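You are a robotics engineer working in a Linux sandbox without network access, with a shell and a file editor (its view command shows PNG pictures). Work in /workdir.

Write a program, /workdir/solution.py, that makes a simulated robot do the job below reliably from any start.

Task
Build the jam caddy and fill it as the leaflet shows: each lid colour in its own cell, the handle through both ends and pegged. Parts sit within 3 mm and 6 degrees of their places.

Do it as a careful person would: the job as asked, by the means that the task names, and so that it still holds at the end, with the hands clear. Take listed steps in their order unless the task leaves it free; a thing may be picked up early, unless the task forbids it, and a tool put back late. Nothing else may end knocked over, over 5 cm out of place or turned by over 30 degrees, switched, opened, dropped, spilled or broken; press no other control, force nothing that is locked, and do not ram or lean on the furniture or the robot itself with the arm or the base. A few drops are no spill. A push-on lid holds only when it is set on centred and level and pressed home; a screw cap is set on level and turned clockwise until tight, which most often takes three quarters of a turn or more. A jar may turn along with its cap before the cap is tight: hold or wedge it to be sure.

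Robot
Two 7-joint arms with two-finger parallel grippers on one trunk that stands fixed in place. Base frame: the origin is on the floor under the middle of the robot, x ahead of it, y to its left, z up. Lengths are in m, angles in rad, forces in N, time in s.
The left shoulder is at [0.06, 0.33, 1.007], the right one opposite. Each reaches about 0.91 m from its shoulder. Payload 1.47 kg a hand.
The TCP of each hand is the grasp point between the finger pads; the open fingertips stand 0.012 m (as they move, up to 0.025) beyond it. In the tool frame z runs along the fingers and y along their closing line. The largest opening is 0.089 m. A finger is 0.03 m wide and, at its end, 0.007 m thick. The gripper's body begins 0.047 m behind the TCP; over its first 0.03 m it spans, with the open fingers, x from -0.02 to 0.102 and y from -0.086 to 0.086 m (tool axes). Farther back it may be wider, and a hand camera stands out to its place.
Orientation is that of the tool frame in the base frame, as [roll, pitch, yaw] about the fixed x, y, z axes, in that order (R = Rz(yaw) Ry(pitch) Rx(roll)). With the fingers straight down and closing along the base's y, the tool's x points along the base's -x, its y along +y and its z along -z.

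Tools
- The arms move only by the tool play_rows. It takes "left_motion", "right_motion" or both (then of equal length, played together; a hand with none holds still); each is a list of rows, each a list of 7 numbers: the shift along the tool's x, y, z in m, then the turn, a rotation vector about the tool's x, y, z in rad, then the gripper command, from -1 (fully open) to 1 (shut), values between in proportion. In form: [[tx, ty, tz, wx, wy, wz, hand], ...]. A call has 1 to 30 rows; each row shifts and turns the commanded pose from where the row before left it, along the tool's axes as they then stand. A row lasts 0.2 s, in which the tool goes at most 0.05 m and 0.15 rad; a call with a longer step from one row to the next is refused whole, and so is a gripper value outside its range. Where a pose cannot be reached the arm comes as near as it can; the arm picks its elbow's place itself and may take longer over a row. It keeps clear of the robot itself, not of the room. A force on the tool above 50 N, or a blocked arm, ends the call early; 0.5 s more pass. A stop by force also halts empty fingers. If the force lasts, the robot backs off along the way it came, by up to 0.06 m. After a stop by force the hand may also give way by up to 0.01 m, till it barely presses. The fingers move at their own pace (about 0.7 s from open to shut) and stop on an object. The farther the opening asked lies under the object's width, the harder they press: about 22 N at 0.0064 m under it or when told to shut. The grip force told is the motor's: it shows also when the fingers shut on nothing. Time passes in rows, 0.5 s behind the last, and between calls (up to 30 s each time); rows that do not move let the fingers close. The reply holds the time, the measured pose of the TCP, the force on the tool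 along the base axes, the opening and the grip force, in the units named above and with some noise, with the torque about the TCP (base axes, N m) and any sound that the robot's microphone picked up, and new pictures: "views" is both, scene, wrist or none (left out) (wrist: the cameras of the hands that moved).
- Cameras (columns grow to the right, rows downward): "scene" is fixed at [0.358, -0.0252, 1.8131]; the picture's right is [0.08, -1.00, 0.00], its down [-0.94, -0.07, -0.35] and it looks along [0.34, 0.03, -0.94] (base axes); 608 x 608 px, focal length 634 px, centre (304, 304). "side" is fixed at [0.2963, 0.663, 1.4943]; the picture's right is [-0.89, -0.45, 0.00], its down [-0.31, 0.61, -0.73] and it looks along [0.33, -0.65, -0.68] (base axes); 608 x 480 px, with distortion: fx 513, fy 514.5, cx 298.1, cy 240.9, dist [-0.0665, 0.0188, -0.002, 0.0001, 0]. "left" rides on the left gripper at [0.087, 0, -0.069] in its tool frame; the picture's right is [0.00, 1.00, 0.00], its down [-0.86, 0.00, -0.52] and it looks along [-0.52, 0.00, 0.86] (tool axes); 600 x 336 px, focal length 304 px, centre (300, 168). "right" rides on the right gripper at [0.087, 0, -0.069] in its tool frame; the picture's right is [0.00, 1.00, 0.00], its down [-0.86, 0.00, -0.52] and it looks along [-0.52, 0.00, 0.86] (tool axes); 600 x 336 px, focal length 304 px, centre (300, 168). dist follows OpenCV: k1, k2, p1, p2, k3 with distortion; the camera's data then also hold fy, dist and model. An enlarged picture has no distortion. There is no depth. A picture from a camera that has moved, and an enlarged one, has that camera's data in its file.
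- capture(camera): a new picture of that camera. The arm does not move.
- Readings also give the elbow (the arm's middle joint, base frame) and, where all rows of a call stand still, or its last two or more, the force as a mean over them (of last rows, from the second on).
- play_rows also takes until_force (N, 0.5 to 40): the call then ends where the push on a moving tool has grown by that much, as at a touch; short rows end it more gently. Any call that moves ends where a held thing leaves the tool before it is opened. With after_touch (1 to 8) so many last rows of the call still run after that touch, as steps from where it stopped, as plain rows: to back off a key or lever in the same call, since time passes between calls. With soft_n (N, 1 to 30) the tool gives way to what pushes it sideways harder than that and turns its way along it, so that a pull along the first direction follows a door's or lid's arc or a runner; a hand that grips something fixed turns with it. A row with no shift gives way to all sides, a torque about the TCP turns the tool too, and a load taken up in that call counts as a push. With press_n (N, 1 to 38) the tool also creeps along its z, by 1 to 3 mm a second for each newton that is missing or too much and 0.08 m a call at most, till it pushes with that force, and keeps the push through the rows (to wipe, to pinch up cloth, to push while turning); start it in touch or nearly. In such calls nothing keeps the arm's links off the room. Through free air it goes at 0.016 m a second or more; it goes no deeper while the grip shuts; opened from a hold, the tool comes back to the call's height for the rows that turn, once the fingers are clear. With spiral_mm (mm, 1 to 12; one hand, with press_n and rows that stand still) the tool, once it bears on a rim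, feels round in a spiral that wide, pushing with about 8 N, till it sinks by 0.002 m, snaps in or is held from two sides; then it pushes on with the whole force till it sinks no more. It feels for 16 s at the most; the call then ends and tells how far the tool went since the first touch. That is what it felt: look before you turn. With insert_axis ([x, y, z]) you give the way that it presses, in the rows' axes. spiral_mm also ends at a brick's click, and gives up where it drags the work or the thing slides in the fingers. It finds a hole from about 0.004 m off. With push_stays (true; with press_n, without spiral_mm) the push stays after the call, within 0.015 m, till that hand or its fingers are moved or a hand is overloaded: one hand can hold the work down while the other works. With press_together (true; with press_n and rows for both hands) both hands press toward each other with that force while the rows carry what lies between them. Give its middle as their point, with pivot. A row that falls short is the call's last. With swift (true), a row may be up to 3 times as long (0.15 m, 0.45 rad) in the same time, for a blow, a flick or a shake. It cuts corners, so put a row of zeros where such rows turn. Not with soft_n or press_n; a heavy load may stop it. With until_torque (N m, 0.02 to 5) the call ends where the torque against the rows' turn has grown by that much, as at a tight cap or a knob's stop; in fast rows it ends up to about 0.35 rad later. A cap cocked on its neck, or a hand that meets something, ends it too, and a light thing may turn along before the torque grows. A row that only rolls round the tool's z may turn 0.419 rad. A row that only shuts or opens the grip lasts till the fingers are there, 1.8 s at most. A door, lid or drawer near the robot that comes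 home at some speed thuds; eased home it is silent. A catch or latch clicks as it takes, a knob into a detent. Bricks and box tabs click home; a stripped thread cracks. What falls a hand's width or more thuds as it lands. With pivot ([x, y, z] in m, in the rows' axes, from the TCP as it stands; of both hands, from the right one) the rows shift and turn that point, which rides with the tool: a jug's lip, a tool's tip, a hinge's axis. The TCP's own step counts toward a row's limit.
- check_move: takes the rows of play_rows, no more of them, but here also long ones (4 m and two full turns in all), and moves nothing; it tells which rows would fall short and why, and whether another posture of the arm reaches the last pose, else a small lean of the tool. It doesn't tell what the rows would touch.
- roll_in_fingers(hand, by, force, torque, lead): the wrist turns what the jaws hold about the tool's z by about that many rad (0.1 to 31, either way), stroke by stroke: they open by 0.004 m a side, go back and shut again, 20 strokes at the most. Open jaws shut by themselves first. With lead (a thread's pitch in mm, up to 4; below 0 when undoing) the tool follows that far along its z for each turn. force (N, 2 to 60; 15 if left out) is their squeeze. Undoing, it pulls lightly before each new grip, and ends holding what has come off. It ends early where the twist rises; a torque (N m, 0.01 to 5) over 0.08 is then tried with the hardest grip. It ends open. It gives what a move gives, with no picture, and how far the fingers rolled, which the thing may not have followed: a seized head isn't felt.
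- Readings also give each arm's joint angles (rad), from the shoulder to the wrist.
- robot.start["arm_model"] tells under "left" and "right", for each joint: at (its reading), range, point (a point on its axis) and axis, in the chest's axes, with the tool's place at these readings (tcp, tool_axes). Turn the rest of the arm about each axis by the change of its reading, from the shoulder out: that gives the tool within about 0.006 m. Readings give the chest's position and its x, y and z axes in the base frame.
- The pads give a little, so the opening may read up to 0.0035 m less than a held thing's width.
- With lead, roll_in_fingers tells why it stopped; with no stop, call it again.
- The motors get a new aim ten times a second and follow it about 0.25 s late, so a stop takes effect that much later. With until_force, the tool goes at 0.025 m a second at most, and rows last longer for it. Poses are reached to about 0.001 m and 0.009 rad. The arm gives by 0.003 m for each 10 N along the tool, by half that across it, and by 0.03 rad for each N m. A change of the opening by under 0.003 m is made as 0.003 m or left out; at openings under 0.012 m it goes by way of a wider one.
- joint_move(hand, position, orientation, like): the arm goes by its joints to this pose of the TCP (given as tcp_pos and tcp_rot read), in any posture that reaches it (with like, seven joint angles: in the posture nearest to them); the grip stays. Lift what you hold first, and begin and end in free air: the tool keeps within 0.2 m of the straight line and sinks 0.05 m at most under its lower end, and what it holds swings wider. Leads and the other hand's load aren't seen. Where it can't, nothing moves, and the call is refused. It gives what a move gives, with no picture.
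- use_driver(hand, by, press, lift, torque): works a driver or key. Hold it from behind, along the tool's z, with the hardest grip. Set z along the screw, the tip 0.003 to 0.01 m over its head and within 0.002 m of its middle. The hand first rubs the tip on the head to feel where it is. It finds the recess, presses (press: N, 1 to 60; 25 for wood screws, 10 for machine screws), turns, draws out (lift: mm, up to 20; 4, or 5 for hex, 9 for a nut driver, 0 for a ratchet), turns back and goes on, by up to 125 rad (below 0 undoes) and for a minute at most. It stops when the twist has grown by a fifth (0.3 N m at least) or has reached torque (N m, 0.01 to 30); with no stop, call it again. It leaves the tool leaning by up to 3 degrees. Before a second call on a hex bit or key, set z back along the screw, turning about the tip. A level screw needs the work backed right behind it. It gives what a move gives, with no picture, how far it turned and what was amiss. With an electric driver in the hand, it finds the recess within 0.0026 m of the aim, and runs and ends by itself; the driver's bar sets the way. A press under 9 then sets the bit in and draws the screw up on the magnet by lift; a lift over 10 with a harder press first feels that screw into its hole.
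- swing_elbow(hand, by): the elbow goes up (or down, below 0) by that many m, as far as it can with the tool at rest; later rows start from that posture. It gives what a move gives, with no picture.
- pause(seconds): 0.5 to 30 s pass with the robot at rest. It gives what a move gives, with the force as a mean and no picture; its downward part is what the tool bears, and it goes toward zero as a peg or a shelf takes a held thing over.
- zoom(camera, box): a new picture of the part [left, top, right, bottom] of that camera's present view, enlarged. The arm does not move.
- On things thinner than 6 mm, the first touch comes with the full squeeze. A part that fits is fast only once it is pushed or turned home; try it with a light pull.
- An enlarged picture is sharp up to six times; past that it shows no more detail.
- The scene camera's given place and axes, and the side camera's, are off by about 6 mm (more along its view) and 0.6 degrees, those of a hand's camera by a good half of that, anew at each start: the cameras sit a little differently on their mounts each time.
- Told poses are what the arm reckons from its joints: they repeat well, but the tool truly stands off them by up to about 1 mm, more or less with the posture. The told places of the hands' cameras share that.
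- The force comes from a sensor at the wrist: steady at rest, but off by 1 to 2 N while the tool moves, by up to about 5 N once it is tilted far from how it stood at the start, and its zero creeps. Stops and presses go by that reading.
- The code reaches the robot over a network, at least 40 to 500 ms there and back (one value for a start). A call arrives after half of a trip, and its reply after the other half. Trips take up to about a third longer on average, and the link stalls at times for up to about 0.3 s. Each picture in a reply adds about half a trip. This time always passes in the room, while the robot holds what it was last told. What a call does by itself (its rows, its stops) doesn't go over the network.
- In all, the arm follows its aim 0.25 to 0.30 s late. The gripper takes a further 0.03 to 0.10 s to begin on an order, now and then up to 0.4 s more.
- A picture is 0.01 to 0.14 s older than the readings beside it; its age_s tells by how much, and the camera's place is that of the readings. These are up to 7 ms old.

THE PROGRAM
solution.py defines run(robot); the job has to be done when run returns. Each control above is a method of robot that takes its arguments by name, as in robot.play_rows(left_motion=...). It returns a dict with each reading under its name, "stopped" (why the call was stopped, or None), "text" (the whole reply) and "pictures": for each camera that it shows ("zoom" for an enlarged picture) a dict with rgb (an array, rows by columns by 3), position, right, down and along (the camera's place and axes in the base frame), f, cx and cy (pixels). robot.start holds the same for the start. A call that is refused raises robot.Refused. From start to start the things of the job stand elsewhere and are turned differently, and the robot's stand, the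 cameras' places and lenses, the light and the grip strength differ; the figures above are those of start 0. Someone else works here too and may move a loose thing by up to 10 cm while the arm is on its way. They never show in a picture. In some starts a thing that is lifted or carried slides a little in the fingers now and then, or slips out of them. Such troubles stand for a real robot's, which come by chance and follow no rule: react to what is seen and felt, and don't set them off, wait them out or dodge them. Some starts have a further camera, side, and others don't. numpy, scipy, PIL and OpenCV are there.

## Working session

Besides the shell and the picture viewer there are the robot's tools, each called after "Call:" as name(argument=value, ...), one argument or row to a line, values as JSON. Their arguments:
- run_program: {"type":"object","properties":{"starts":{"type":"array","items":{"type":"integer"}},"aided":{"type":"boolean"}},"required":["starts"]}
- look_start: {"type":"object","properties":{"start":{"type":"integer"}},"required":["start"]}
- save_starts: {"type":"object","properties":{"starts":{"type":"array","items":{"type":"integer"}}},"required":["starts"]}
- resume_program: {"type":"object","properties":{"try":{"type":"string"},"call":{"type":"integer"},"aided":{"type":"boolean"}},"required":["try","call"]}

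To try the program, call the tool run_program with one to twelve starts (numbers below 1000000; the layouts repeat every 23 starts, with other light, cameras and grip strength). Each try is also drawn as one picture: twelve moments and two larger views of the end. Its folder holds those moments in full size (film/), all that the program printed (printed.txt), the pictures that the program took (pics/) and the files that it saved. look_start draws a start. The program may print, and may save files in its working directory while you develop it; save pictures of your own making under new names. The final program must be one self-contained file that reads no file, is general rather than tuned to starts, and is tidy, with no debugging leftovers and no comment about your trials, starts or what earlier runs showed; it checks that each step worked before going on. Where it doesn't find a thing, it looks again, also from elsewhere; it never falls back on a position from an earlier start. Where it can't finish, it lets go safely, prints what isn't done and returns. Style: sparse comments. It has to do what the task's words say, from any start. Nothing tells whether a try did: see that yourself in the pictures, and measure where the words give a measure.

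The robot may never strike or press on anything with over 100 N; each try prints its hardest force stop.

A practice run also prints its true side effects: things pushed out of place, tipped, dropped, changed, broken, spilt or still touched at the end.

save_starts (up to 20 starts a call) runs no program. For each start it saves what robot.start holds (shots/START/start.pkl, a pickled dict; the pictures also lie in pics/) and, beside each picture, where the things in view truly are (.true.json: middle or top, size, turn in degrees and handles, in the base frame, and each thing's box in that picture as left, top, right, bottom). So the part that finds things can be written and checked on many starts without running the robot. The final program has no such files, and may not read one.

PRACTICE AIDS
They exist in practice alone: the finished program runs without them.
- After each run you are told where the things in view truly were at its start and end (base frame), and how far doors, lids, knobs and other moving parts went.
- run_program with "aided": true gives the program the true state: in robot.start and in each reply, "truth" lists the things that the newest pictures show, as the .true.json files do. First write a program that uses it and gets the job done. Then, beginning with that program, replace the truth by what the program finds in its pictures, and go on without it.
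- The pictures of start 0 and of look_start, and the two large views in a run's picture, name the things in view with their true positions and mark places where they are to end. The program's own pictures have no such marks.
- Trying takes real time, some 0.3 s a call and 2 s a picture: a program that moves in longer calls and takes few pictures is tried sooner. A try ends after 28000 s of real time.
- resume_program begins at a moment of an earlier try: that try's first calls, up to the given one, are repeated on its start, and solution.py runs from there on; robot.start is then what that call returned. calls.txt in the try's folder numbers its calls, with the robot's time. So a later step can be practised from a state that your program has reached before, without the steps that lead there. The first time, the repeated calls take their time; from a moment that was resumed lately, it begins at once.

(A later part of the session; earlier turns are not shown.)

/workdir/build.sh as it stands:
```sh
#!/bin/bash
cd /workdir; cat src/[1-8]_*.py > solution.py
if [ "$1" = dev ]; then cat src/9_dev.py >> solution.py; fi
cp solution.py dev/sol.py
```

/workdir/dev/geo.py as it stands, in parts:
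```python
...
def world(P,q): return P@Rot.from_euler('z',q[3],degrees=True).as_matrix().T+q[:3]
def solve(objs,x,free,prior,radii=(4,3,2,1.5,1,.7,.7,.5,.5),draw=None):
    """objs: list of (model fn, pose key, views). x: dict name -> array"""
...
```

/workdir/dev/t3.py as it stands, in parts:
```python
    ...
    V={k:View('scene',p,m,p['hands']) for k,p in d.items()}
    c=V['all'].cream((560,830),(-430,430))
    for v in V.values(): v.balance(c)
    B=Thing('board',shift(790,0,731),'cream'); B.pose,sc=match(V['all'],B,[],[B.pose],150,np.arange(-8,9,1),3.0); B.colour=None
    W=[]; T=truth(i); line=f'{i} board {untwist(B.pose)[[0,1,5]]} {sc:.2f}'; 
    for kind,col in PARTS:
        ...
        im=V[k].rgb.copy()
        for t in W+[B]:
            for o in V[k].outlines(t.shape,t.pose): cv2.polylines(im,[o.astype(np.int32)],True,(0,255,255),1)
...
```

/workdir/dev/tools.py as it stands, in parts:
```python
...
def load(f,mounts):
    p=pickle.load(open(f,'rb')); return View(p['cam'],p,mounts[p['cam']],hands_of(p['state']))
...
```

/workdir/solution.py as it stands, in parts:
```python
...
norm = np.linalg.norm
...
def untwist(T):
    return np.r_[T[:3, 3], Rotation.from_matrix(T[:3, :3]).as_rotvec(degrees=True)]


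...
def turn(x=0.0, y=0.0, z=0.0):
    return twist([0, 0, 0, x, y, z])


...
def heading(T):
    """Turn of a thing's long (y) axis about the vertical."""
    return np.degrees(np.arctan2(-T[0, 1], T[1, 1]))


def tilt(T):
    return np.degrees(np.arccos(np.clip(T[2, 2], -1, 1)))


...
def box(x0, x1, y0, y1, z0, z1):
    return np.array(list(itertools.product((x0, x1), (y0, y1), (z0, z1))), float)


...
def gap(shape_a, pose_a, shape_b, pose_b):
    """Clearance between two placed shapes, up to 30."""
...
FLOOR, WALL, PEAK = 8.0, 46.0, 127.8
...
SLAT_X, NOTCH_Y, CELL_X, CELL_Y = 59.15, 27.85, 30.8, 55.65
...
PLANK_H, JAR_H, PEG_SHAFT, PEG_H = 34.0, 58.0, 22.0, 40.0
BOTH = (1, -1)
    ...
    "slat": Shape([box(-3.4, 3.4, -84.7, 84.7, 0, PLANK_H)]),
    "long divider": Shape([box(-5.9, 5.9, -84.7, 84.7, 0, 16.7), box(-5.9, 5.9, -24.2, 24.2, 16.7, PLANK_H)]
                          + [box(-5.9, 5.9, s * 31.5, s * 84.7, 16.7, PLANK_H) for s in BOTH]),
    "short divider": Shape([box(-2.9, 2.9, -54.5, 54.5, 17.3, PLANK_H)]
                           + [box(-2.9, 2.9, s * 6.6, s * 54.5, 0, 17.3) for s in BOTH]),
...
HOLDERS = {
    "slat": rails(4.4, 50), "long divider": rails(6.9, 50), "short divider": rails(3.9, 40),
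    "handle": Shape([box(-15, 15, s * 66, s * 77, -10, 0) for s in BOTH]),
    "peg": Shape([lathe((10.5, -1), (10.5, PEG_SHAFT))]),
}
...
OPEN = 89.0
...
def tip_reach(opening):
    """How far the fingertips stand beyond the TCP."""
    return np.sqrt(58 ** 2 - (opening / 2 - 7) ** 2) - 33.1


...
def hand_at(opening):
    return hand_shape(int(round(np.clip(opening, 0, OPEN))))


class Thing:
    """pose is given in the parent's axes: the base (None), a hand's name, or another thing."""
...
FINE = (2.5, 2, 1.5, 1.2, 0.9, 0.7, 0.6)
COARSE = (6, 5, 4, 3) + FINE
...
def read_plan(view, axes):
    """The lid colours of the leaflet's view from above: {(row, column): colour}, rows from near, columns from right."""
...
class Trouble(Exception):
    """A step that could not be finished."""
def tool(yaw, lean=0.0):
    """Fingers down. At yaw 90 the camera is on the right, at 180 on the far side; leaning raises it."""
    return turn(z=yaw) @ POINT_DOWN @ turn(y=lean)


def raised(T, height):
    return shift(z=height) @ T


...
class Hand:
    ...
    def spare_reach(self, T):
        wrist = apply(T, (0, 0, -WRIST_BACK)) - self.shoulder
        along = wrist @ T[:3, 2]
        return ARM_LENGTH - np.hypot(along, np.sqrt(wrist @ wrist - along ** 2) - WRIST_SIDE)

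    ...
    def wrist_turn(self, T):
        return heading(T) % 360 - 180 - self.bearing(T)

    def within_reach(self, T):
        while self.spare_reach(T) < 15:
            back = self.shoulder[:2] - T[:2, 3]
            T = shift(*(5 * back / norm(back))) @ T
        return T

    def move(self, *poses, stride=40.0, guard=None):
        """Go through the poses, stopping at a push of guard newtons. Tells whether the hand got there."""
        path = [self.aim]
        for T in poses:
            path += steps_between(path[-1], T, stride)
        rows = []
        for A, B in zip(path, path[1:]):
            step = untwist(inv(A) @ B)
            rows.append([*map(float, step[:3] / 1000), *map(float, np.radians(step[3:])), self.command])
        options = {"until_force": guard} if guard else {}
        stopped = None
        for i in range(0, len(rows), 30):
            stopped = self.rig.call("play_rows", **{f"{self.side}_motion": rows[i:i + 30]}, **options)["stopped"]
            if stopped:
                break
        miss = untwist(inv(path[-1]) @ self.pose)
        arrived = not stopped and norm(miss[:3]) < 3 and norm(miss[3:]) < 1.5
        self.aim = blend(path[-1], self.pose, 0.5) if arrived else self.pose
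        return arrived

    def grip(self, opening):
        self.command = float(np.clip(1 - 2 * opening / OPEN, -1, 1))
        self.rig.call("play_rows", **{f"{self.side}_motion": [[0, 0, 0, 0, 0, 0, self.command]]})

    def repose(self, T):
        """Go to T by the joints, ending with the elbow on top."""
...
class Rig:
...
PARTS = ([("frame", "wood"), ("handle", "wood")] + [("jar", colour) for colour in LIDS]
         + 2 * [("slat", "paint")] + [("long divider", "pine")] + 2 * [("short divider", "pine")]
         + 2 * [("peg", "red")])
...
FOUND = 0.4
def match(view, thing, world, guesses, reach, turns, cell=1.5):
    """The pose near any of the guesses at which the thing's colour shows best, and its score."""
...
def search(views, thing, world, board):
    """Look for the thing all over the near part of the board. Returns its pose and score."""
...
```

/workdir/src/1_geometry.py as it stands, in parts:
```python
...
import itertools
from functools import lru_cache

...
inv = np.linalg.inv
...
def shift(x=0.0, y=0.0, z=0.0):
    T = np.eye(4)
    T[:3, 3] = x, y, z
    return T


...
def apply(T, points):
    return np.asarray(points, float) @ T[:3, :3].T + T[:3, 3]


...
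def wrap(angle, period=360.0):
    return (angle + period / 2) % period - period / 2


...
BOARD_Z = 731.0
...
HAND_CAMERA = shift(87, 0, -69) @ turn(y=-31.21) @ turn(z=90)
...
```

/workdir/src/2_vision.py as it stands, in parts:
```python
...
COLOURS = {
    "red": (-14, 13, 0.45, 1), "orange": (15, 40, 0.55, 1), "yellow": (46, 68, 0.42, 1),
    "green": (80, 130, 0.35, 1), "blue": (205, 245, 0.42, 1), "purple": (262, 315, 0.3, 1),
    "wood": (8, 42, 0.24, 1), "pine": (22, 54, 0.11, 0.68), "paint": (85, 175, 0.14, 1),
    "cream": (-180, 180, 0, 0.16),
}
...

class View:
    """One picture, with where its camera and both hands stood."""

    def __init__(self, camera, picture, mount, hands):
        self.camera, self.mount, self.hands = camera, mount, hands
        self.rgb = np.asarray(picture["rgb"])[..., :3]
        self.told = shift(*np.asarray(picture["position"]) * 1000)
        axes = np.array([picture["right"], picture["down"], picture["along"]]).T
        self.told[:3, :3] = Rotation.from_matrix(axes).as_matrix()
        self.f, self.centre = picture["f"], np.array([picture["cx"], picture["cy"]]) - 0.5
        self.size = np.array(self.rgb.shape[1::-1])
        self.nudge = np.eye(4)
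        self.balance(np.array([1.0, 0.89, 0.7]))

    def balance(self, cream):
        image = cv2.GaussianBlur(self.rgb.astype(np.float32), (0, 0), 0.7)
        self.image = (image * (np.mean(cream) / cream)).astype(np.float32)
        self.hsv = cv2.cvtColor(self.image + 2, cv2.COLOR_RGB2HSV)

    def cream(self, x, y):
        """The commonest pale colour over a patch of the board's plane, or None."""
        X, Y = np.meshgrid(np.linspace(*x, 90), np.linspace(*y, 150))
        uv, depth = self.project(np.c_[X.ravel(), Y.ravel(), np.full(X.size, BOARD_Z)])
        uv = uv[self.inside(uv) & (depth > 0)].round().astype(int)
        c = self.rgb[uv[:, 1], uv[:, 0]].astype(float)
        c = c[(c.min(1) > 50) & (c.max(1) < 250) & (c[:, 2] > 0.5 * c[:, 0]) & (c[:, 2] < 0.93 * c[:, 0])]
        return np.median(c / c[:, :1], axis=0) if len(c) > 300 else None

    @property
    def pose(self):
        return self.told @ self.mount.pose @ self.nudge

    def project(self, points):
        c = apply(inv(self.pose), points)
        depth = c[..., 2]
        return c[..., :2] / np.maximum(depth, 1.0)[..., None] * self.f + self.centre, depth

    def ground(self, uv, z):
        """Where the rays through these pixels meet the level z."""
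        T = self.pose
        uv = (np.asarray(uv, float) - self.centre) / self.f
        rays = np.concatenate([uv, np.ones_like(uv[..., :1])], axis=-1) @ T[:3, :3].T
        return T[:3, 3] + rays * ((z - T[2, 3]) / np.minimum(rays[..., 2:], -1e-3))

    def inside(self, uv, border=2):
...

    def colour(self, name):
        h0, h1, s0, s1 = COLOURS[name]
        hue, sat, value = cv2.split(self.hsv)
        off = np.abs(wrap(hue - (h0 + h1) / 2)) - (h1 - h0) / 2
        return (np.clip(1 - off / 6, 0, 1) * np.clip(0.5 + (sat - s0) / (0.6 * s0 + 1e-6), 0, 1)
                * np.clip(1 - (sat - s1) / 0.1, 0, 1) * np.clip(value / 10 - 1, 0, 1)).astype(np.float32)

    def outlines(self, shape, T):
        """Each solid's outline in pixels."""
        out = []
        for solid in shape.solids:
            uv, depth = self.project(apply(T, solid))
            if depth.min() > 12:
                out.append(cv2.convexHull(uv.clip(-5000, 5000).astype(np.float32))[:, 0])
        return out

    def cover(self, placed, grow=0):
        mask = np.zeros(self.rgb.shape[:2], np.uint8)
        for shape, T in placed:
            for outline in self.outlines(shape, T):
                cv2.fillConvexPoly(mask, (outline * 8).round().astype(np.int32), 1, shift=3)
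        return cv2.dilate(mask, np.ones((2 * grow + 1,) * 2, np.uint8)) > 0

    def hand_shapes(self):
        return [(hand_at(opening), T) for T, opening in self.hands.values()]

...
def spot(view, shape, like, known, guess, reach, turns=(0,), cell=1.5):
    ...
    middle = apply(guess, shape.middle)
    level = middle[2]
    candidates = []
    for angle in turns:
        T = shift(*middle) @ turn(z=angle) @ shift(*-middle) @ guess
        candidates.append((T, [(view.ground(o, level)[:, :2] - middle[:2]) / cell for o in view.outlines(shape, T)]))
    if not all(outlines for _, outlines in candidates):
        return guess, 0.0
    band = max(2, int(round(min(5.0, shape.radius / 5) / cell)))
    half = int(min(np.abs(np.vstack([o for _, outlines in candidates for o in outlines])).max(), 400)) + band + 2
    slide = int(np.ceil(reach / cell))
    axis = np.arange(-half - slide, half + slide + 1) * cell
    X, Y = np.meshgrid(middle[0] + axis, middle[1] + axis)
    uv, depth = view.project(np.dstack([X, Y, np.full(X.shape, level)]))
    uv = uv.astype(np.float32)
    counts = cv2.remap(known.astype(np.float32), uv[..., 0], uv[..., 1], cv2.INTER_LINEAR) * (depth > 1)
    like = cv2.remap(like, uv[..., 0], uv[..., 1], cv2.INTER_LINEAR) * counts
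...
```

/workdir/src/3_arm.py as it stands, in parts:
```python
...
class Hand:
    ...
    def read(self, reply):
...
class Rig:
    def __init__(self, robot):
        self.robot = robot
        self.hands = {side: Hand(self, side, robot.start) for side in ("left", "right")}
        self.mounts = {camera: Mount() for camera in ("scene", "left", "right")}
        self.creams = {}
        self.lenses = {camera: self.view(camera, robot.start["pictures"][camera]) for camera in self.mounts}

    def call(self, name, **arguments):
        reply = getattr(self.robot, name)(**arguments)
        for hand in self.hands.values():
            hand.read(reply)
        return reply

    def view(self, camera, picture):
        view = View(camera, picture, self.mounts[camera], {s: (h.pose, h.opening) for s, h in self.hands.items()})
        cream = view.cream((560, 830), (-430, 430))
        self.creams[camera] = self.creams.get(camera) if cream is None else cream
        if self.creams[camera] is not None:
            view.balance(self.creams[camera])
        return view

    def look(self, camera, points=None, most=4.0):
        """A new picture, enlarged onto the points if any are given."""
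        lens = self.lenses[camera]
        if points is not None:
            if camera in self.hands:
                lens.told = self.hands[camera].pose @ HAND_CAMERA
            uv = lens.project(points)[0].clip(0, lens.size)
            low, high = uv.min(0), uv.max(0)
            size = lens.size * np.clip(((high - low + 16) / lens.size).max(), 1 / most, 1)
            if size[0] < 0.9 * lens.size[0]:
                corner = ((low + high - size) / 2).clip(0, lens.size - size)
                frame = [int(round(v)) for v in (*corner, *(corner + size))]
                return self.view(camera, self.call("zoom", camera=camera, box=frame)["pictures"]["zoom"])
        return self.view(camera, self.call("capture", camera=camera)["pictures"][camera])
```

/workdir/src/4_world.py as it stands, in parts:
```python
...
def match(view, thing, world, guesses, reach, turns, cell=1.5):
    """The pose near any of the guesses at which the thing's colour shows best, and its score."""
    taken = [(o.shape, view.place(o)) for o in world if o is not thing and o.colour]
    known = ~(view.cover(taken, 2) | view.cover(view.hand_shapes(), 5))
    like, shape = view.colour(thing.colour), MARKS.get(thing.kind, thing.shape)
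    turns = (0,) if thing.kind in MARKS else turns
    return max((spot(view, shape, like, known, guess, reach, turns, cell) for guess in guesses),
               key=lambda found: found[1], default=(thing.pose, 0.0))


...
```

View /tmp/v.png

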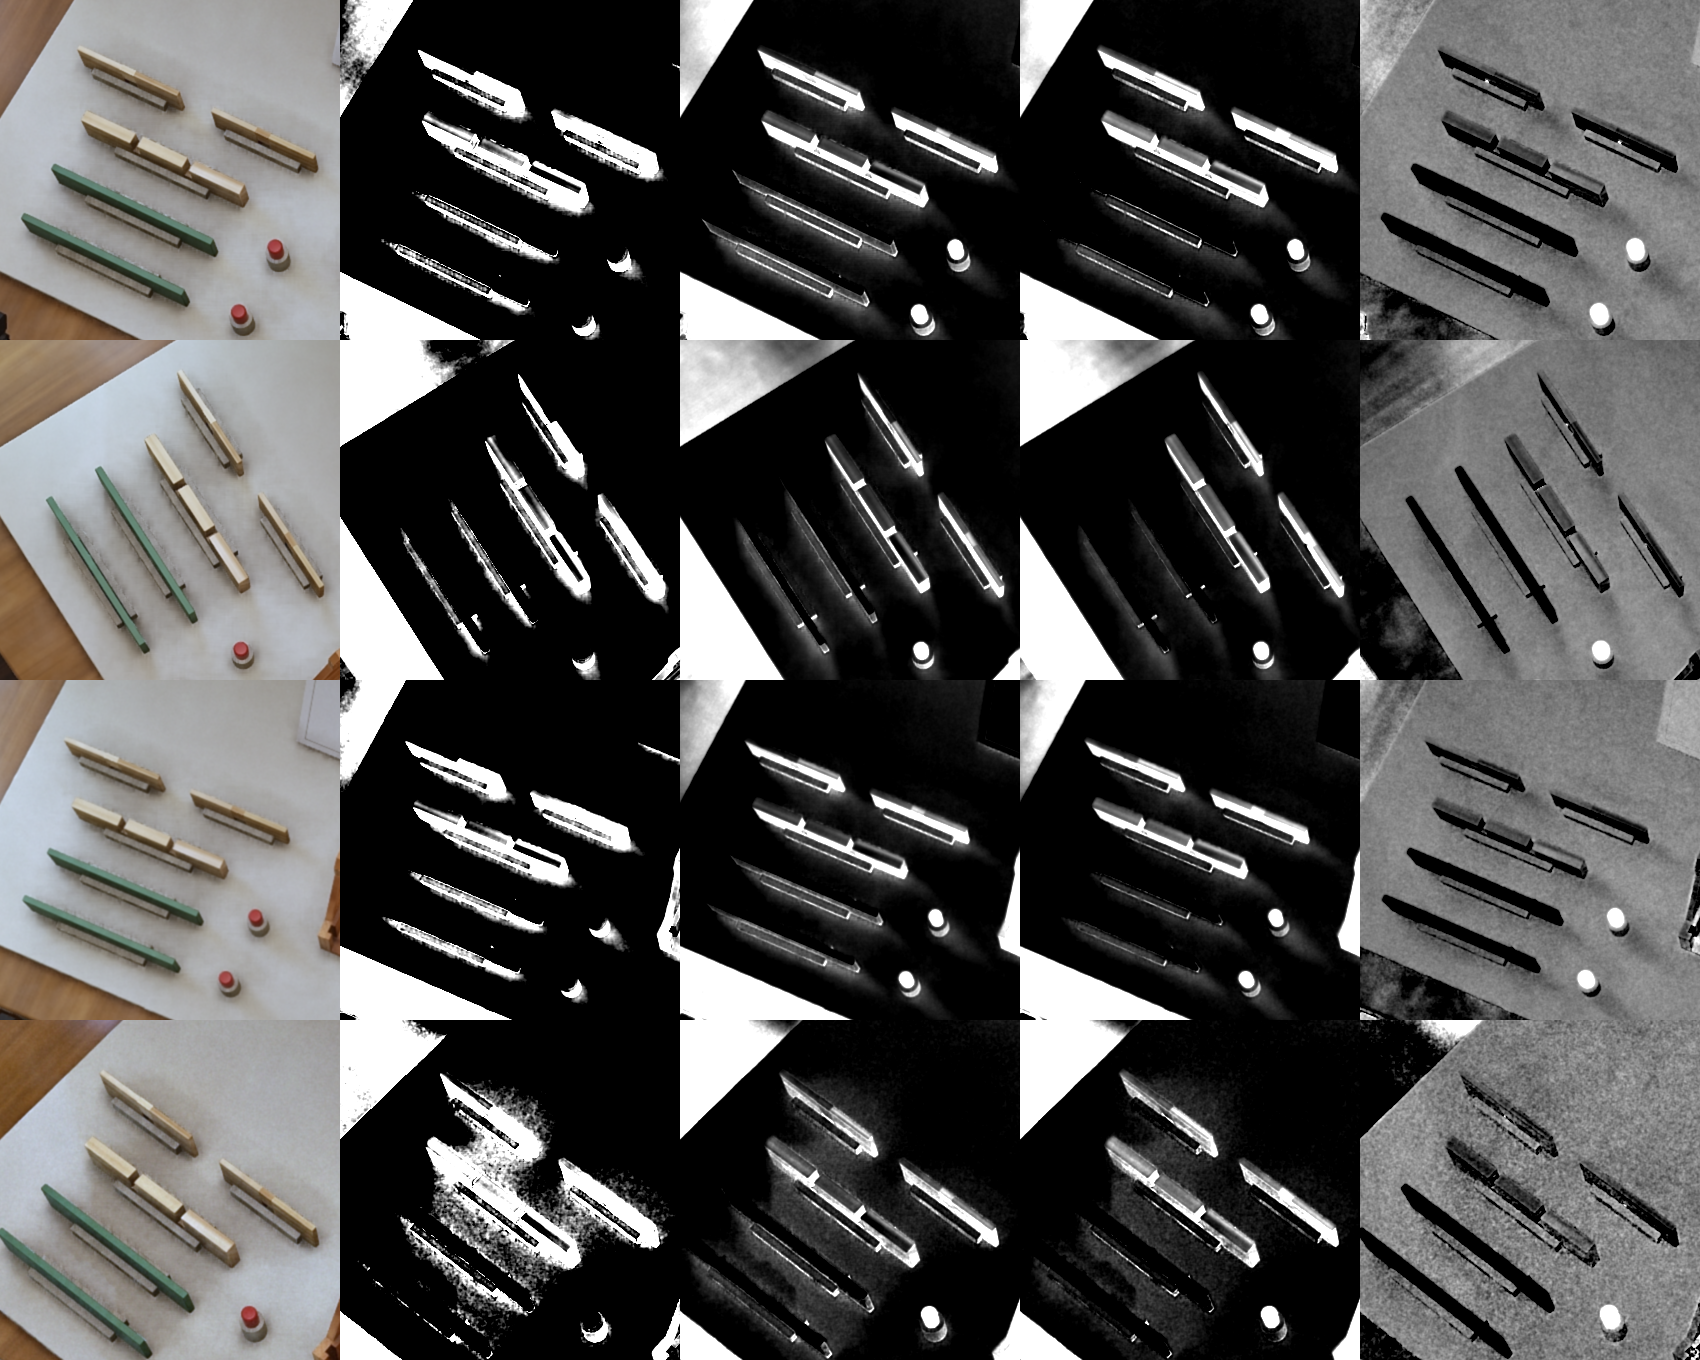

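```bash
cd /workdir && python - <<'E'
p='src/2_vision.py'; s=open(p).read()
a=s.index('class View:'); b=s.index('    @property\n    def pose')
s=s[:a]+'''class View:
    """One picture, with where its camera and both hands stood."""

    def __init__(self, camera, picture, mount, hands, cream=(1.0, 0.89, 0.7)):
        self.camera, self.mount, self.hands = camera, mount, hands
        self.rgb = np.asarray(picture["rgb"])[..., :3]
        self.told = shift(*np.asarray(picture["position"]) * 1000)
        axes = np.array([picture["right"], picture["down"], picture["along"]]).T
        self.told[:3, :3] = Rotation.from_matrix(axes).as_matrix()
        self.f, self.centre = picture["f"], np.array([picture["cx"], picture["cy"]]) - 0.5
        self.size = np.array(self.rgb.shape[1::-1])
        self.nudge = np.eye(4)
        self.small = cv2.resize(self.rgb, None, fx=0.125, fy=0.125, interpolation=cv2.INTER_AREA) + 2.0
        self.grid = np.dstack(np.meshgrid(*(np.linspace(0, 1, n) for n in self.small.shape[1::-1])))
        x, y, _ = np.moveaxis(self.ground(self.grid * self.size, BOARD_Z), 2, 0)
        red, _, blue = np.moveaxis(self.small, 2, 0)
        self.pale = ((x > 500) & (x < 850) & (np.abs(y) < 520) & (self.small.min(2) > 50) & (red < 252)
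                     & (blue > 0.5 * red) & (blue < 0.97 * red))
        self.cream = np.median((self.small / red[..., None])[self.pale], 0) if self.pale.mean() > 0.2 else cream
        self.gain = (np.mean(self.cream) / np.array(self.cream)).astype(np.float32)
        self.image = cv2.GaussianBlur(self.rgb.astype(np.float32), (0, 0), 0.7) * self.gain

    @cached_property
    def tones(self):
        """The picture relative to the colour that the board has at each place in it."""
        u, v = 2 * self.grid.reshape(-1, 2).T - 1
        A, logs = np.c_[u * 0 + 1, u, v, u * u, u * v, v * v], np.log(self.small * self.gain).reshape(-1, 3)
        level = np.percentile(logs, 75)
        weight = use = 1.0 * (self.pale.ravel() & (np.ptp(logs, axis=1) < 0.2))
        for spread in (0.15, 0.1, 0.06):
            field = level + A @ np.linalg.solve(A.T @ (A * weight[:, None]) + np.diag([0.3, 1, 1, 2, 2, 2]),
                                                A.T @ ((logs - level) * weight[:, None]))
            weight = use / (1 + (np.abs(logs - field).max(1) / spread) ** 2) ** 2
        field = np.exp(field).reshape(self.small.shape).astype(np.float32)
        return (self.image + 2) / cv2.resize(field, self.rgb.shape[1::-1])

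'''+s[b:]
a=s.index('    def colour(self'); b=s.index('    def outlines(')
s=s[:a]+'''    def colour(self, name):
        """How much each pixel is of that colour, from 0 to 1."""
        h0, h1, s0, s1 = COLOURS[name]
        hue, sat, value = cv2.split(cv2.cvtColor(self.tones, cv2.COLOR_RGB2HSV))
        off = np.abs(wrap(hue - (h0 + h1) / 2)) - (h1 - h0) / 2
        if name == "pine":
            sat = sat + 0.15 * np.log(value)
        return (np.clip(1 - off / 6, 0, 1) * np.clip(0.5 + (sat - s0) / (0.8 * s0 + 1e-6), 0, 1)
                * np.clip(1 - (sat - s1) / 0.1, 0, 1) * np.clip(value / 0.05 - 1, 0, 1)).astype(np.float32)

'''+s[b:]
s=s.replace('"pine": (22, 54, 0.11, 0.68)','"pine": (22, 56, 0.13, 0.68)')
s=s.replace("band = max(2, int(round(min(5.0, shape.radius / 5) / cell)))","band = max(2, int(round(max(min(5.0, shape.radius / 5), shape.radius / 25) / cell)))")
s=s.replace('''            uv, depth = self.project(apply(T, solid))
            if depth.min() > 12:
                out.append(cv2.convexHull(uv.clip(-5000, 5000).astype(np.float32))[:, 0])''','''            uv, depth = self.project(apply(T, solid))
            if depth.min() > 12:
                out.append(cv2.convexHull(uv.clip(-20000, 20000).astype(np.float32))[:, 0])''')
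open(p,'w').write(s)
p='src/1_geometry.py'; s=open(p).read()
s=s.replace("from functools import lru_cache","from functools import cached_property, lru_cache")
open(p,'w').write(s)
p='src/3_arm.py'; s=open(p).read()
a=s.index('        self.creams = {}'); b=s.index('    def call(')
s=s[:a]+'''        self.lenses = {camera: View(camera, robot.start["pictures"][camera], mount, {})
                       for camera, mount in self.mounts.items()}

'''+s[b:]
a=s.index('    def view(self'); b=s.index('    def look(')
s=s[:a]+s[b:]
a=s.index('        if points is not None:')
s=s[:a]+'''        size = lens.size
        if points is not None:
            if camera in self.hands:
                lens.told = self.hands[camera].pose @ HAND_CAMERA
            uv = lens.project(points)[0].clip(0, lens.size)
            low, high = uv.min(0), uv.max(0)
            size = lens.size * np.clip(((high - low + 16) / lens.size).max(), 1 / most, 1)
        if size[0] < 0.9 * lens.size[0]:
            corner = ((low + high - size) / 2).clip(0, lens.size - size)
            reply = self.call("zoom", camera=camera, box=[int(round(v)) for v in (*corner, *(corner + size))])
            picture = reply["pictures"]["zoom"]
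        else:
            picture = self.call("capture", camera=camera)["pictures"][camera]
        view = View(camera, picture, lens.mount, {s: (h.pose, h.opening) for s, h in self.hands.items()}, lens.cream)
        lens.cream = view.cream
        return view


'''
open(p,'w').write(s)
p='src/4_world.py'; s=open(p).read()
s=s.replace('''    known = ~(view.cover(taken, 2) | view.cover(view.hand_shapes(), 5))
''','''    known = ~(view.cover(taken, 2) | view.cover(view.hand_shapes(), 5))
    for board in (o for o in world if o.kind == "board" and o is not thing):
        where = apply(inv(board.pose), view.ground(view.grid * view.size, BOARD_Z))
        near_part = (where[..., 0] > -252) & (where[..., 0] < 62) & (np.abs(where[..., 1]) < 455)
        known &= cv2.resize(near_part.astype(np.float32), view.rgb.shape[1::-1]) > 0.5
''')
s=s.replace("for o in world if o is not thing and o.colour]","for o in world if o is not thing and o.kind not in (\"board\", \"holder\")]")
open(p,'w').write(s)
p='dev/t3.py'; s=open(p).read()
s=s.replace("""    c=V['all'].cream((560,830),(-430,430))
    for v in V.values(): v.balance(c)
""","").replace("; B.colour=None","").replace("W=[]; T=","W=[B]; T=").replace("for t in W+[B]","for t in W")
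open(p,'w').write(s)
E
./build.sh; cd dev; python t3.py
```

```text
1 board [799.  21.   3.] 0.66 frame [-7.43 -1.62] 3.0 fram 0.91/0 hand 0.86/2 red  0.61/8 oran 0.58/2 yell 0.58/1 gree 0.78/0 blue 0.78/1 purp 0.82/1 slat 0.67/3 slat 0.65/3 long 0.70/3 shor 0.73/2 shor 0.65/4 peg 0.51/1 peg 0.47/2 2.7s
{(0, 0): 'purple', (0, 1): 'orange', (0, 2): 'red', (1, 0): 'yellow', (1, 1): 'blue', (1, 2): 'green'}
5 board [790. -42.  -3.] 0.68 frame [4.07 3.12] -3.0 fram 0.76/0 hand 0.85/3 red  0.71/3 oran 0.65/6 yell 0.71/4 gree 0.69/3 blue 0.87/4 purp 0.85/2 slat 0.67/6 slat 0.66/4 long 0.65/5 shor 0.69/4 shor 0.60/5 peg 0.67/2 peg 0.63/2 2.3s
{(0, 0): 'purple', (0, 1): 'orange', (0, 2): 'red', (1, 0): 'yellow', (1, 1): 'blue', (1, 2): 'green'}
8 board [790. -81.  -3.] 0.66 frame [-1.93 -0.88] -3.0 fram 0.69/0 hand 0.88/1 red  0.68/1 oran 0.61/2 yell 0.62/1 gree 0.78/1 blue 0.84/1 purp 0.85/1 slat 0.74/1 slat 0.75/5 long 0.68/4 shor 0.73/2 shor 0.66/2 peg 0.63/2 peg 0.62/3 2.1s
{(0, 0): 'purple', (0, 1): 'orange', (0, 2): 'red', (1, 0): 'yellow', (1, 1): 'blue', (1, 2): 'green'}
9 board [802. -72.  -2.] 0.59 frame [3.03 1.24] -2.0 fram 0.54/0 hand 0.90/5 red  0.70/3 oran 0.59/6 yell 0.67/4 gree 0.70/5 blue 0.85/4 purp 0.88/4 slat 0.74/6 slat 0.81/10 long 0.58/5 shor 0.75/4 shor 0.59/4 peg 0.59/4 peg 0.58/3 2.3s
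{(0, 0): 'purple', (0, 1): 'orange', (0, 2): 'red', (1, 0): 'yellow', (1, 1): 'blue', (1, 2): 'green'}
12 board [796. -21.  -1.] 0.64 frame [-1.99  1.87] -1.0 fram 0.73/0 hand 0.84/5 red  0.74/5 oran 0.65/8 yell 0.70/5 gree 0.71/6 blue 0.87/7 purp 0.84/4 slat 0.63/3 slat 0.64/3 long 0.55/2 shor 0.67/2 shor 0.55/3 peg 0.56/2 peg 0.53/2 2.1s
{(0, 0): 'purple', (0, 1): 'orange', (0, 2): 'red', (1, 0): 'yellow', (1, 1): 'blue', (1, 2): 'green'}
17 board [778. -51.  -1.] 0.55 frame [ 5.01 11.87] -1.0 fram 0.80/0 hand 0.84/2 red  0.72/3 oran 0.64/4 yell 0.71/2 gree 0.67/4 blue 0.88/3 purp 0.83/2 slat 0.72/4 slat 0.74/5 long 0.68/4 shor 0.73/4 shor 0.63/5 peg 0.69/3 peg 0.71/2 2.2s
{(0, 0): 'purple', (0, 1): 'orange', (0, 2): 'red', (1, 0): 'yellow', (1, 1): 'blue', (1, 2): 'green'}
```

```bash
cd /workdir && cat > src/5_job.py <<'E'
# ---------------------------------------------------------------- the job

# Width between the pads, then the choices: fingertip height, offset along the thing, lean of the hand.
GRASPS = {
    "frame": (7.9, (104,), (89.3,), (20,)),
    "slat": (6.8, (15,), (0,), (20, 15, 25)),
    "long divider": (11.8, (15,), (0, -8), (20, 15, 25)),
    "short divider": (5.8, (15,), (31, 27, 35), (20, 15, 25)),
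    "jar": (45.0, (43, 46, 48), (0,), (10, 0, 20)),
    "handle": (16.0, (-3, 3), (-92,), (10, 0, 20)),
    "peg": (14.0, (24, 26), (0, 8), (20, 10, 30)),
}
ROUND = ("jar", "peg")
ON_BOARD, IN_CADDY, IN_HAND = (6, 6, 0.5, 0, 0, 3), (1.5, 1.5, 2, 1, 1, 1), (0.4, 3, 3, 3, 0.5, 0.3)
OWN_VIEW, FAR_VIEW, MOUNT = (0.3, 0.3, 0.3, 0.04, 0.04, 0.04), (1, 1, 1, 0.1, 0.1, 0.1), (3, 3, 3, 0.4, 0.4, 0.4)
TRAVEL_Z = BOARD_Z + PEAK + 25


def grasp(width, height, offset, lean):
    """The tool's pose in the axes of a thing that it pinches across x."""
    height += 15.5 * np.sin(np.radians(abs(lean)))
    return shift(0, offset, height) @ tool(90, lean) @ shift(z=-tip_reach(width))


def apart(shape, A, B):
    return norm(apply(A, shape.corners) - apply(B, shape.corners), axis=1).max()


def camera_at(eye, target, yaw):
    """The tool's pose that points its camera from the eye at the target."""
    along = (target - eye) / norm(target - eye)
    right = turn(z=yaw)[:3, 1]
    right = right - along * (right @ along)
    T = shift(*eye)
    T[:3, :3] = np.c_[right / norm(right), np.cross(along, right) / norm(right), along]
    return T @ inv(HAND_CAMERA)


class Job:
    def __init__(self, robot):
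        self.rig = Rig(robot)
        self.left, self.right = self.rig.hands.values()
        self.world, self.racks = [], {}

    def other(self, hand):
        return self.right if hand is self.left else self.left

    def place(self, thing):
        if thing.parent is None:
            return thing.pose
        if isinstance(thing.parent, str):
            return self.rig.hands[thing.parent].pose @ thing.pose
        return self.place(thing.parent) @ thing.pose

    def loose(self, kind, colour=None):
        return [t for t in self.world if t.kind == kind and t.parent is None and colour in (None, t.colour)]

    # ------------------------------------------------------------ moving

    def above(self, hand, T):
        hang = 30.0 if hand.load is None else -apply(T @ hand.load.pose, hand.load.shape.corners)[:, 2].min() + T[2, 3]
        return hand.within_reach(raised(T, max(0.0, TRAVEL_Z + hang - T[2, 3])))

    def travel(self, hand, T):
        """Go to T over the top of everything."""
        if apart(hand_at(0), hand.pose, T) < 25:
            return hand.move(T)
        return hand.move(self.above(hand, hand.aim), self.above(hand, T), T, stride=30 if hand.load else 45)

    def park(self, hand):
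        return shift(400, 150 * hand.sign, 850) @ tool(180 - 90 * hand.sign)

    def watch(self, hand):
        """Bring the hand's camera to where it sees the other hand work in the caddy."""
        target = self.frame.pose[:3, 3] + (0, 0, 60)
        T = camera_at(target + (-140, 200 * hand.sign, 215), target, -70 * hand.sign)
        if apart(hand_at(0), hand.pose, T) > 20:
            self.travel(hand, T)

    def strain(self, hand, T, opening, thing):
        """How awkward a pose is, by reach, wrist turn and clearance. Over 9 it is of no use."""
        cost = (max(0, 45 - hand.spare_reach(T)) / 14) ** 2 + (max(0, abs(hand.wrist_turn(T)) - 95) / 22) ** 2
        if cost < 9:
            room = min(gap(hand_at(opening), T, o.shape, self.place(o)) for o in self.world if o is not thing)
            cost += (max(0, 5 - room) / 1.6) ** 2
        return cost

    def choose(self, hand, thing, goal):
        """The grasp that is easiest both where the thing stands and at its goal: tool there, thing in tool, goal."""
        width, *choices = GRASPS[thing.kind]
        angles = range(0, 360, 15 if thing.kind in ROUND else 180)
        rolls = (0,) if thing.kind in ROUND else (0, 5, -5)
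        options = []
        for rank, choice in enumerate(itertools.product(*choices)):
            H = grasp(width, *choice)
            ends = [goal @ turn(z=a) for a in angles]
            end_cost, end = min(((self.strain(hand, self.frame.pose @ G @ H, width + 8, thing), G) for G in ends),
                                key=lambda o: o[0])
            if end_cost < 9:
                starts = [(abs(r) / 4, thing.pose @ turn(z=a) @ shift(z=6) @ turn(y=r) @ shift(z=-6) @ H)
                          for a in angles for r in rolls]
                cost, T = min(((c + self.strain(hand, T, width + 16, thing), T) for c, T in starts), key=lambda o: o[0])
                options.append((max(cost, end_cost) + 0.3 * min(cost, end_cost) + 0.05 * rank, T, inv(H), end))
                if options[-1][0] < 0.5:
                    break
        if not options or min(o[0] for o in options) > 11:
            raise Trouble(f"there is no way to take the {thing.name} to its place")
        return min(options, key=lambda o: o[0])[1:]

    # ------------------------------------------------------------ seeing

    def survey(self):
        for hand in (self.right, self.left):
            if not hand.repose(self.park(hand)):
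                hand.move(self.park(hand))
        view = self.rig.look("scene")
        self.board = Thing("board", shift(790, 0, BOARD_Z), "cream")
        self.board.pose, _ = match(view, self.board, [], [self.board.pose], 150, range(-8, 9), 3.0)
        self.world.append(self.board)
        halves = self.halves()
        for kind, colour in PARTS:
            thing = Thing(kind, self.board.pose, colour)
            thing.pose, score = search([view] if kind == "frame" else halves, thing, self.world, self.board)
            if score < FOUND:
                raise Trouble(f"the {thing.name} is not to be seen")
            self.world.append(thing)
            if kind in HOLDERS:
                self.racks[thing] = Thing("holder", thing.pose, shape=HOLDERS[kind])
        self.world += self.racks.values()
        self.frame, = self.loose("frame")
        self.plan = read_plan(self.rig.look("scene", apply(self.board.pose, box(50, 250, -250, 200, 0, 150))),
                              self.board.pose)
        if not self.plan:
            raise Trouble("the leaflet cannot be read")

    def halves(self):
        return [self.rig.look("scene", apply(self.board.pose, box(-260, 60, -20 * s, 470 * s, 0, 40))) for s in BOTH]

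    def sight(self, view, thing, reach):
        """Fix a loose thing's pose from one picture, if it shows within reach of where it was."""
        before = thing.pose
        turns = np.arange(-6, 7, 2) if reach < 50 else np.arange(-90, 90, 5)
        pose, score = match(view, thing, self.world, [before], reach, turns, 1.0 if reach < 50 else 2.0)
        if score > 0.6 * FOUND:
            thing.pose, _ = match(view, thing, self.world, [pose], 8, np.arange(-4, 5, 1), 1.0)
            share, count = fit([view], [thing], self.world, {thing: ON_BOARD}, COARSE)[thing]
            if share > 0.6 and count > 25:
                return True
        thing.pose = before
        return False

    def find(self, hand, thing):
        view = self.rig.look(hand.side)
        if self.sight(view, thing, 30) or self.sight(view, thing, 130):
            return
        raise Trouble(f"the {thing.name} is not to be seen")

    def calibrate(self, hand):
        """Find how the hand's camera sits, from views of the frame."""
        views, mount = [], self.rig.mounts[hand.side]
        for yaw, lean, distance in ((90, 30, 250), (180, 30, 190), (255, 10, 230), (135, 50, 280)):
            T = tool(yaw * hand.sign, lean)
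            T = shift(*(self.frame.pose[:3, 3] + (0, 0, 60) - apply(T @ HAND_CAMERA, (0, 0, distance)))) @ T
            self.travel(hand, hand.within_reach(raised(T, max(0.0, TRAVEL_Z + 30 - T[2, 3]))))
            views.append(self.rig.look(hand.side))
        free = {self.frame: ON_BOARD, mount: MOUNT}
        fit(views, [self.frame], self.world, free, COARSE)
        share, _ = fit(views, [self.frame], self.world, free | {v: OWN_VIEW for v in views})[self.frame]
        if share < 0.7:
            raise Trouble("the frame does not match its pictures")

    def inspect(self, hand, thing, reaches=FINE):
        """Measure the frame and a thing held over it or set in it, with both hands' cameras."""
        points = np.vstack([apply(self.place(t), t.shape.corners) for t in (thing, self.frame)])
        own, far = self.rig.look(hand.side), self.rig.look(self.other(hand).side, points)
        free = {self.frame: (2, 2, 0.3, 0, 0, 1.5), thing: IN_HAND if thing is hand.load else IN_CADDY,
                own: OWN_VIEW, far: FAR_VIEW}
        if thing.kind == "short divider":
            free[self.spine] = (0.5, 0.5, 0.1, 0, 0.5, 0.3)
        elif thing.kind == "peg":
            free[self.handle] = (0.5, 1, 0.5, 0.3, 1, 0.3)
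        used = [t for t in free if isinstance(t, Thing)]
        tally = fit([own, far], used, self.world, free, reaches)
        if tally[self.frame][0] < 0.55:
            raise Trouble("the frame is not where it was")
        if tally[thing][0] < 0.45:
            raise Trouble(f"the {thing.name} is not where it should be")

    # ------------------------------------------------------------ steps

    def draw_frame_near(self):
        """Slide the frame to the near edge of the board, where both hands reach all of it."""
        hand, frame = self.left, self.frame
        H = shift(0, 89.3, PEAK) @ tool(180, 20)
        hand.grip(45)
        for _ in range(4):
            self.travel(hand, hand.within_reach(raised(frame.pose @ H, 70)))
            before = frame.pose
            self.find(hand, frame)
            if apart(frame.shape, before, frame.pose) < 25:
                break
        hand.move(hand.within_reach(raised(frame.pose @ H, 40)), frame.pose @ H, guard=8)
        hand.grip(0)
        if abs(hand.opening - 7.9) > 3:
            raise Trouble("the frame's end is not between the fingers")
        there = inv(self.board.pose) @ frame.pose
        goal = self.board.pose @ shift(-182, there[1, 3], there[2, 3])
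        hand.move(goal @ inv(frame.pose) @ hand.aim, stride=12)
        frame.pose = goal
        hand.grip(30)
        hand.move(raised(hand.aim, 70))
        hand.grip(OPEN)
        self.find(hand, frame)

    def take(self, hand, thing, goal):
        """Pick a loose thing up. Returns its goal, turned as the hand is to set it down."""
        width = GRASPS[thing.kind][0]
        hand.grip(OPEN)
        for _ in range(4):
            T, held, end = self.choose(hand, thing, goal)
            self.travel(hand, hand.within_reach(raised(T, 75)))
            before = thing.pose
            self.find(hand, thing)
            if thing in self.racks and apart(thing.shape, before, thing.pose) < 25:
                self.racks[thing].pose = thing.pose
            T = thing.pose @ inv(before) @ T
            if apart(thing.shape, before, thing.pose) < 20:
                break
        hand.grip(width + 16)
        hand.move(raised(T, 35))
        if not hand.move(T, guard=6):
            raise Trouble(f"the hand cannot get down to the {thing.name}")
        hand.grip(0)
        if not -3.5 < hand.opening - width < 2:
            raise Trouble(f"the {thing.name} is not between the fingers")
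        thing.parent, thing.pose, hand.load = hand.side, held, thing
        hand.move(raised(hand.aim, 20), stride=8)
        hand.move(hand.within_reach(raised(hand.aim, 50)), stride=20)
        return end

    def seat(self, hand, thing, base, goal, entry, swing=0.0):
        """Lower the held thing from the height entry into its goal, given in the axes of base."""
        def target(height, angle=0.0):
            return self.place(base) @ raised(goal, height) @ turn(z=angle) @ inv(thing.pose)

        self.travel(hand, self.above(hand, target(entry, swing)))
        self.inspect(hand, thing, COARSE)
        hand.move(target(max(entry + 25, 110 if swing else 0), swing))
        hand.move(target(entry + 4, swing), guard=5)
        if swing:
            self.inspect(hand, thing)
            hand.move(target(entry + 2), guard=5)
        for attempt in range(4):
            for _ in range(3):
                self.inspect(hand, thing)
                level = (inv(self.place(base) @ goal) @ self.place(thing))[2, 3]
                if apart(thing.shape, self.place(thing), target(level) @ thing.pose) < 1.2:
                    break
                hand.move(target(entry if level > entry + 1.5 else entry + 3), guard=5)
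            hand.move(target(entry - 2), target(-1.5), guard=6)
            level = (inv(self.place(base) @ goal) @ self.place(thing))[2, 3]
            if level < 1.5:
                return
            hand.move(raised(hand.aim, entry + 2 - level), stride=10)
        raise Trouble(f"the {thing.name} does not go in")

    def release(self, hand, thing, base):
        thing.pose, thing.parent, hand.load = inv(self.place(base)) @ self.place(thing), base, None
        hand.grip(GRASPS[thing.kind][0] + 8)
        hand.move(hand.within_reach(raised(hand.aim, 50)), stride=15)
        hand.move(self.above(hand, hand.aim))
        hand.grip(OPEN)

    def put(self, hand, thing, base, goal, entry, swing=0.0):
        self.watch(self.other(hand))
        into_frame = inv(self.frame.pose) @ self.place(base)
        goal = inv(into_frame) @ self.take(hand, thing, into_frame @ goal)
        self.seat(hand, thing, base, goal, entry, swing)
        self.release(hand, thing, base)
        self.inspect(hand, thing)
        if apart(thing.shape, thing.pose, goal) > 4:
            raise Trouble(f"the {thing.name} does not sit in its place")
        thing.pose, thing.parent = inv(self.frame.pose) @ self.place(thing), self.frame

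    def nearest(self, kind):
        return min(self.loose(kind), key=lambda t: t.pose[0, 3])

    def run(self):
        self.survey()
        self.draw_frame_near()
        self.calibrate(self.left)
        self.watch(self.left)
        self.calibrate(self.right)
        for side in BOTH:
            self.put(self.left, self.nearest("slat"), self.frame, shift(side * SLAT_X, 0, FLOOR), WALL - FLOOR + 5)
        self.spine = self.nearest("long divider")
        self.put(self.left, self.spine, self.frame, shift(z=FLOOR), WALL - FLOOR + 5, swing=22)
        for side in BOTH:
            self.put(self.left, self.nearest("short divider"), self.spine,
                     shift(y=-side * NOTCH_Y) @ turn(z=90), PLANK_H + 6)
        for (row, column), colour in self.plan.items():
            self.put(self.right, self.loose("jar", colour)[0], self.frame,
                     shift((2 * row - 1) * CELL_X, (column - 1) * CELL_Y, FLOOR), WALL - FLOOR + 6)


def run(robot):
    try:
        Job(robot).run()
    except Trouble as trouble:
        print("Not done:", trouble)
E
cat > src/9_dev.py <<'E'


# ================= dev hooks =================
import pickle, re, sys, time, copy, traceback
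np.set_printoptions(precision=2, suppress=True, linewidth=200)
LOG = open("log.txt", "w", buffering=1) if not sys.modules.get("tools") else sys.stdout
N = {"call": 0, "fit": 0, "view": 0, "t0": time.time()}
def log(*a): print(*a, file=LOG)
def p4(T): return f"({T[0,3]:.1f},{T[1,3]:.1f},{T[2,3]:.1f} h{heading(T):.2f} t{tilt(T):.1f})"
_call = Rig.call
def call(self, name, **k):
    r = _call(self, name, **k); N["call"] += 1
    if name not in ("capture", "zoom"):
        h = self.hands[k.get("hand") or ("left" if "left_motion" in k else "right")]
        snd = [l for l in r["text"].split("\n") if re.match(r"\s*(sound|heard|micro|note|warn)", l, re.I)]
        log(f"  #{N['call']} {name[:5]} {h.side[0]} {p4(h.pose)} w{h.opening:.1f} F{h.force} sp{h.spare_reach(h.pose):.0f} j7 {h.joints[6]:.1f} ey{h.elbow[1]:.0f}",
            k.get("until_force", ""), r["stopped"] or "", *snd, r.get("sound") or "")
        N["text"] = r["text"]
    return r
Rig.call = call
_look = Rig.look
def look(self, *a, **k):
    v = _look(self, *a, **k); N["view"] += 1; v.id = N["view"]; return v
Rig.look = look
def strip(v):
    return dict(camera=v.camera, rgb=cv2.imencode(".png", v.rgb)[1], told=v.told, f=v.f, centre=v.centre, hands=v.hands, cream=v.cream, mount=v.mount.pose, nudge=v.nudge)
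def dump(name, views, world, **more):
    idx = {id(t): i for i, t in enumerate(world)}
    W = [(t.kind, t.pose, t.colour, idx.get(id(t.parent), t.parent) if isinstance(t.parent, Thing) else t.parent, [k for k, s in HOLDERS.items() if s is t.shape]) for t in world]
    pickle.dump(dict(views=[strip(v) for v in views], world=W, **more), open(name + ".pkl", "wb"))
_fit = fit
def fit(views, used, world, free, reaches=FINE):
    N["fit"] += 1; before = {t: t.pose for t in used}
    dump(f"fit{N['fit']:03d}", views, world, used=[world.index(t) for t in used if t in world], reaches=reaches,
         free=[(("thing", world.index(k)) if isinstance(k, Thing) else ("view", views.index(k)) if isinstance(k, View) else ("mount", [v.camera for v in views if v.mount is k][0]), s) for k, s in free.items()])
    out = _fit(views, used, world, free, reaches)
    log(f" fit{N['fit']}", *[f"{t.name} {out[t][0]:.2f}/{out[t][1]} d{untwist(inv(before[t]) @ t.pose)}" for t in used],
        *[f"mount {untwist(k.pose)}" for k in free if isinstance(k, Mount)], "nudge", *[f"{norm(k.nudge[:3,3]):.2f}" for k in free if isinstance(k, View)])
    return out
_sight = Job.sight
def sight(self, view, thing, reach):
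    dump(f"sight{view.id:03d}", [view], self.world, used=[self.world.index(thing)])
    b = thing.pose; ok = _sight(self, view, thing, reach); log(f" sight{view.id} {thing.name} r{reach} {ok} {p4(thing.pose)} moved {apart(thing.shape, b, thing.pose):.1f}"); return ok
Job.sight = sight
def traced(name):
    f = getattr(Job, name)
    def g(self, *a, **k):
        log(f"{name} {' '.join(x.name if isinstance(x, Thing) else x.side for x in a if isinstance(x, (Thing, Hand)))} [call {N['call']}, {time.time() - N['t0']:.0f}s]")
        r = f(self, *a, **k)
        if name == "choose": log("   ->", p4(r[0]), "held", untwist(r[1]), "end", p4(r[2]))
        if name in ("put",): log("   => ", a[1].name, p4(a[1].pose))
        return r
    setattr(Job, name, g)
for n in ("survey", "draw_frame_near", "calibrate", "take", "seat", "release", "put", "choose", "thread_handle", "centre_handle", "peg"):
    if hasattr(Job, n): traced(n)
_init = Trouble.__init__
def tinit(self, *a): log("TROUBLE", *a); Exception.__init__(self, *a)
Trouble.__init__ = tinit
E
./build.sh dev; python -c "
import ast;ast.parse(open('solution.py').read())"
```

```text
(no output)
```

Call:
run_program(
  starts=[0],
)

```text
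start 0: the program ran to its end; ended at 173 s after 118 calls; force stops 0; side effects: jc slat2 is still touched; picture: runs/010_start0/film.png
truly, at the start (base frame, m): caddy frame middle [0.746, 0.0, 0.795], turned -91.0 degrees; side slat middle [0.6, 0.302, 0.748], turned -91.0 degrees; side slat middle [0.655, 0.301, 0.748], turned -91.0 degrees; long divider middle [0.713, 0.3, 0.748], turned -91.0 degrees; short divider middle [0.772, 0.37, 0.748], turned -91.0 degrees; short divider middle [0.771, 0.225, 0.748], turned -91.0 degrees; strawberry jam jar middle [0.683, -0.294, 0.76], turned -116.0 degrees; apricot jam jar middle [0.597, -0.378, 0.76], turned -99.0 degrees; plum jam jar middle [0.684, -0.209, 0.76], turned -82.0 degrees; gooseberry jam jar middle [0.598, -0.293, 0.76], turned -115.0 degrees; blueberry jam jar middle [0.682, -0.379, 0.76], turned -98.0 degrees; lemon jam jar middle [0.599, -0.208, 0.76], turned -81.0 degrees; handle bar middle [0.763, -0.29, 0.749], turned -91.0 degrees; peg middle [0.603, 0.162, 0.752], turned -91.0 degrees; peg middle [0.673, 0.161, 0.752], turned -91.0 degrees
truly, at the end (base frame, m): caddy frame middle [0.633, -0.068, 0.795], turned -89.0 degrees; side slat middle [0.692, -0.068, 0.756], turned -89.0 degrees; side slat middle [0.574, -0.069, 0.8], turned -89.0 degrees; long divider middle [0.712, 0.3, 0.748], turned -91.0 degrees; short divider middle [0.772, 0.37, 0.748], turned -91.0 degrees; short divider middle [0.771, 0.225, 0.748], turned -91.0 degrees; strawberry jam jar middle [0.683, -0.294, 0.76], turned -116.0 degrees; apricot jam jar middle [0.597, -0.378, 0.76], turned -99.0 degrees; plum jam jar middle [0.684, -0.209, 0.76], turned -82.0 degrees; gooseberry jam jar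 middle [0.598, -0.293, 0.76], turned -115.0 degrees; blueberry jam jar middle [0.682, -0.379, 0.76], turned -98.0 degrees; lemon jam jar middle [0.599, -0.208, 0.76], turned -81.0 degrees; handle bar middle [0.763, -0.29, 0.749], turned -91.0 degrees; peg middle [0.603, 0.162, 0.752], turned -91.0 degrees; peg middle [0.673, 0.161, 0.752], turned -91.0 degrees; cream work board middle [0.806, -0.001, 0.738], turned -91.0 degrees
Not done: the slat does not go in
```

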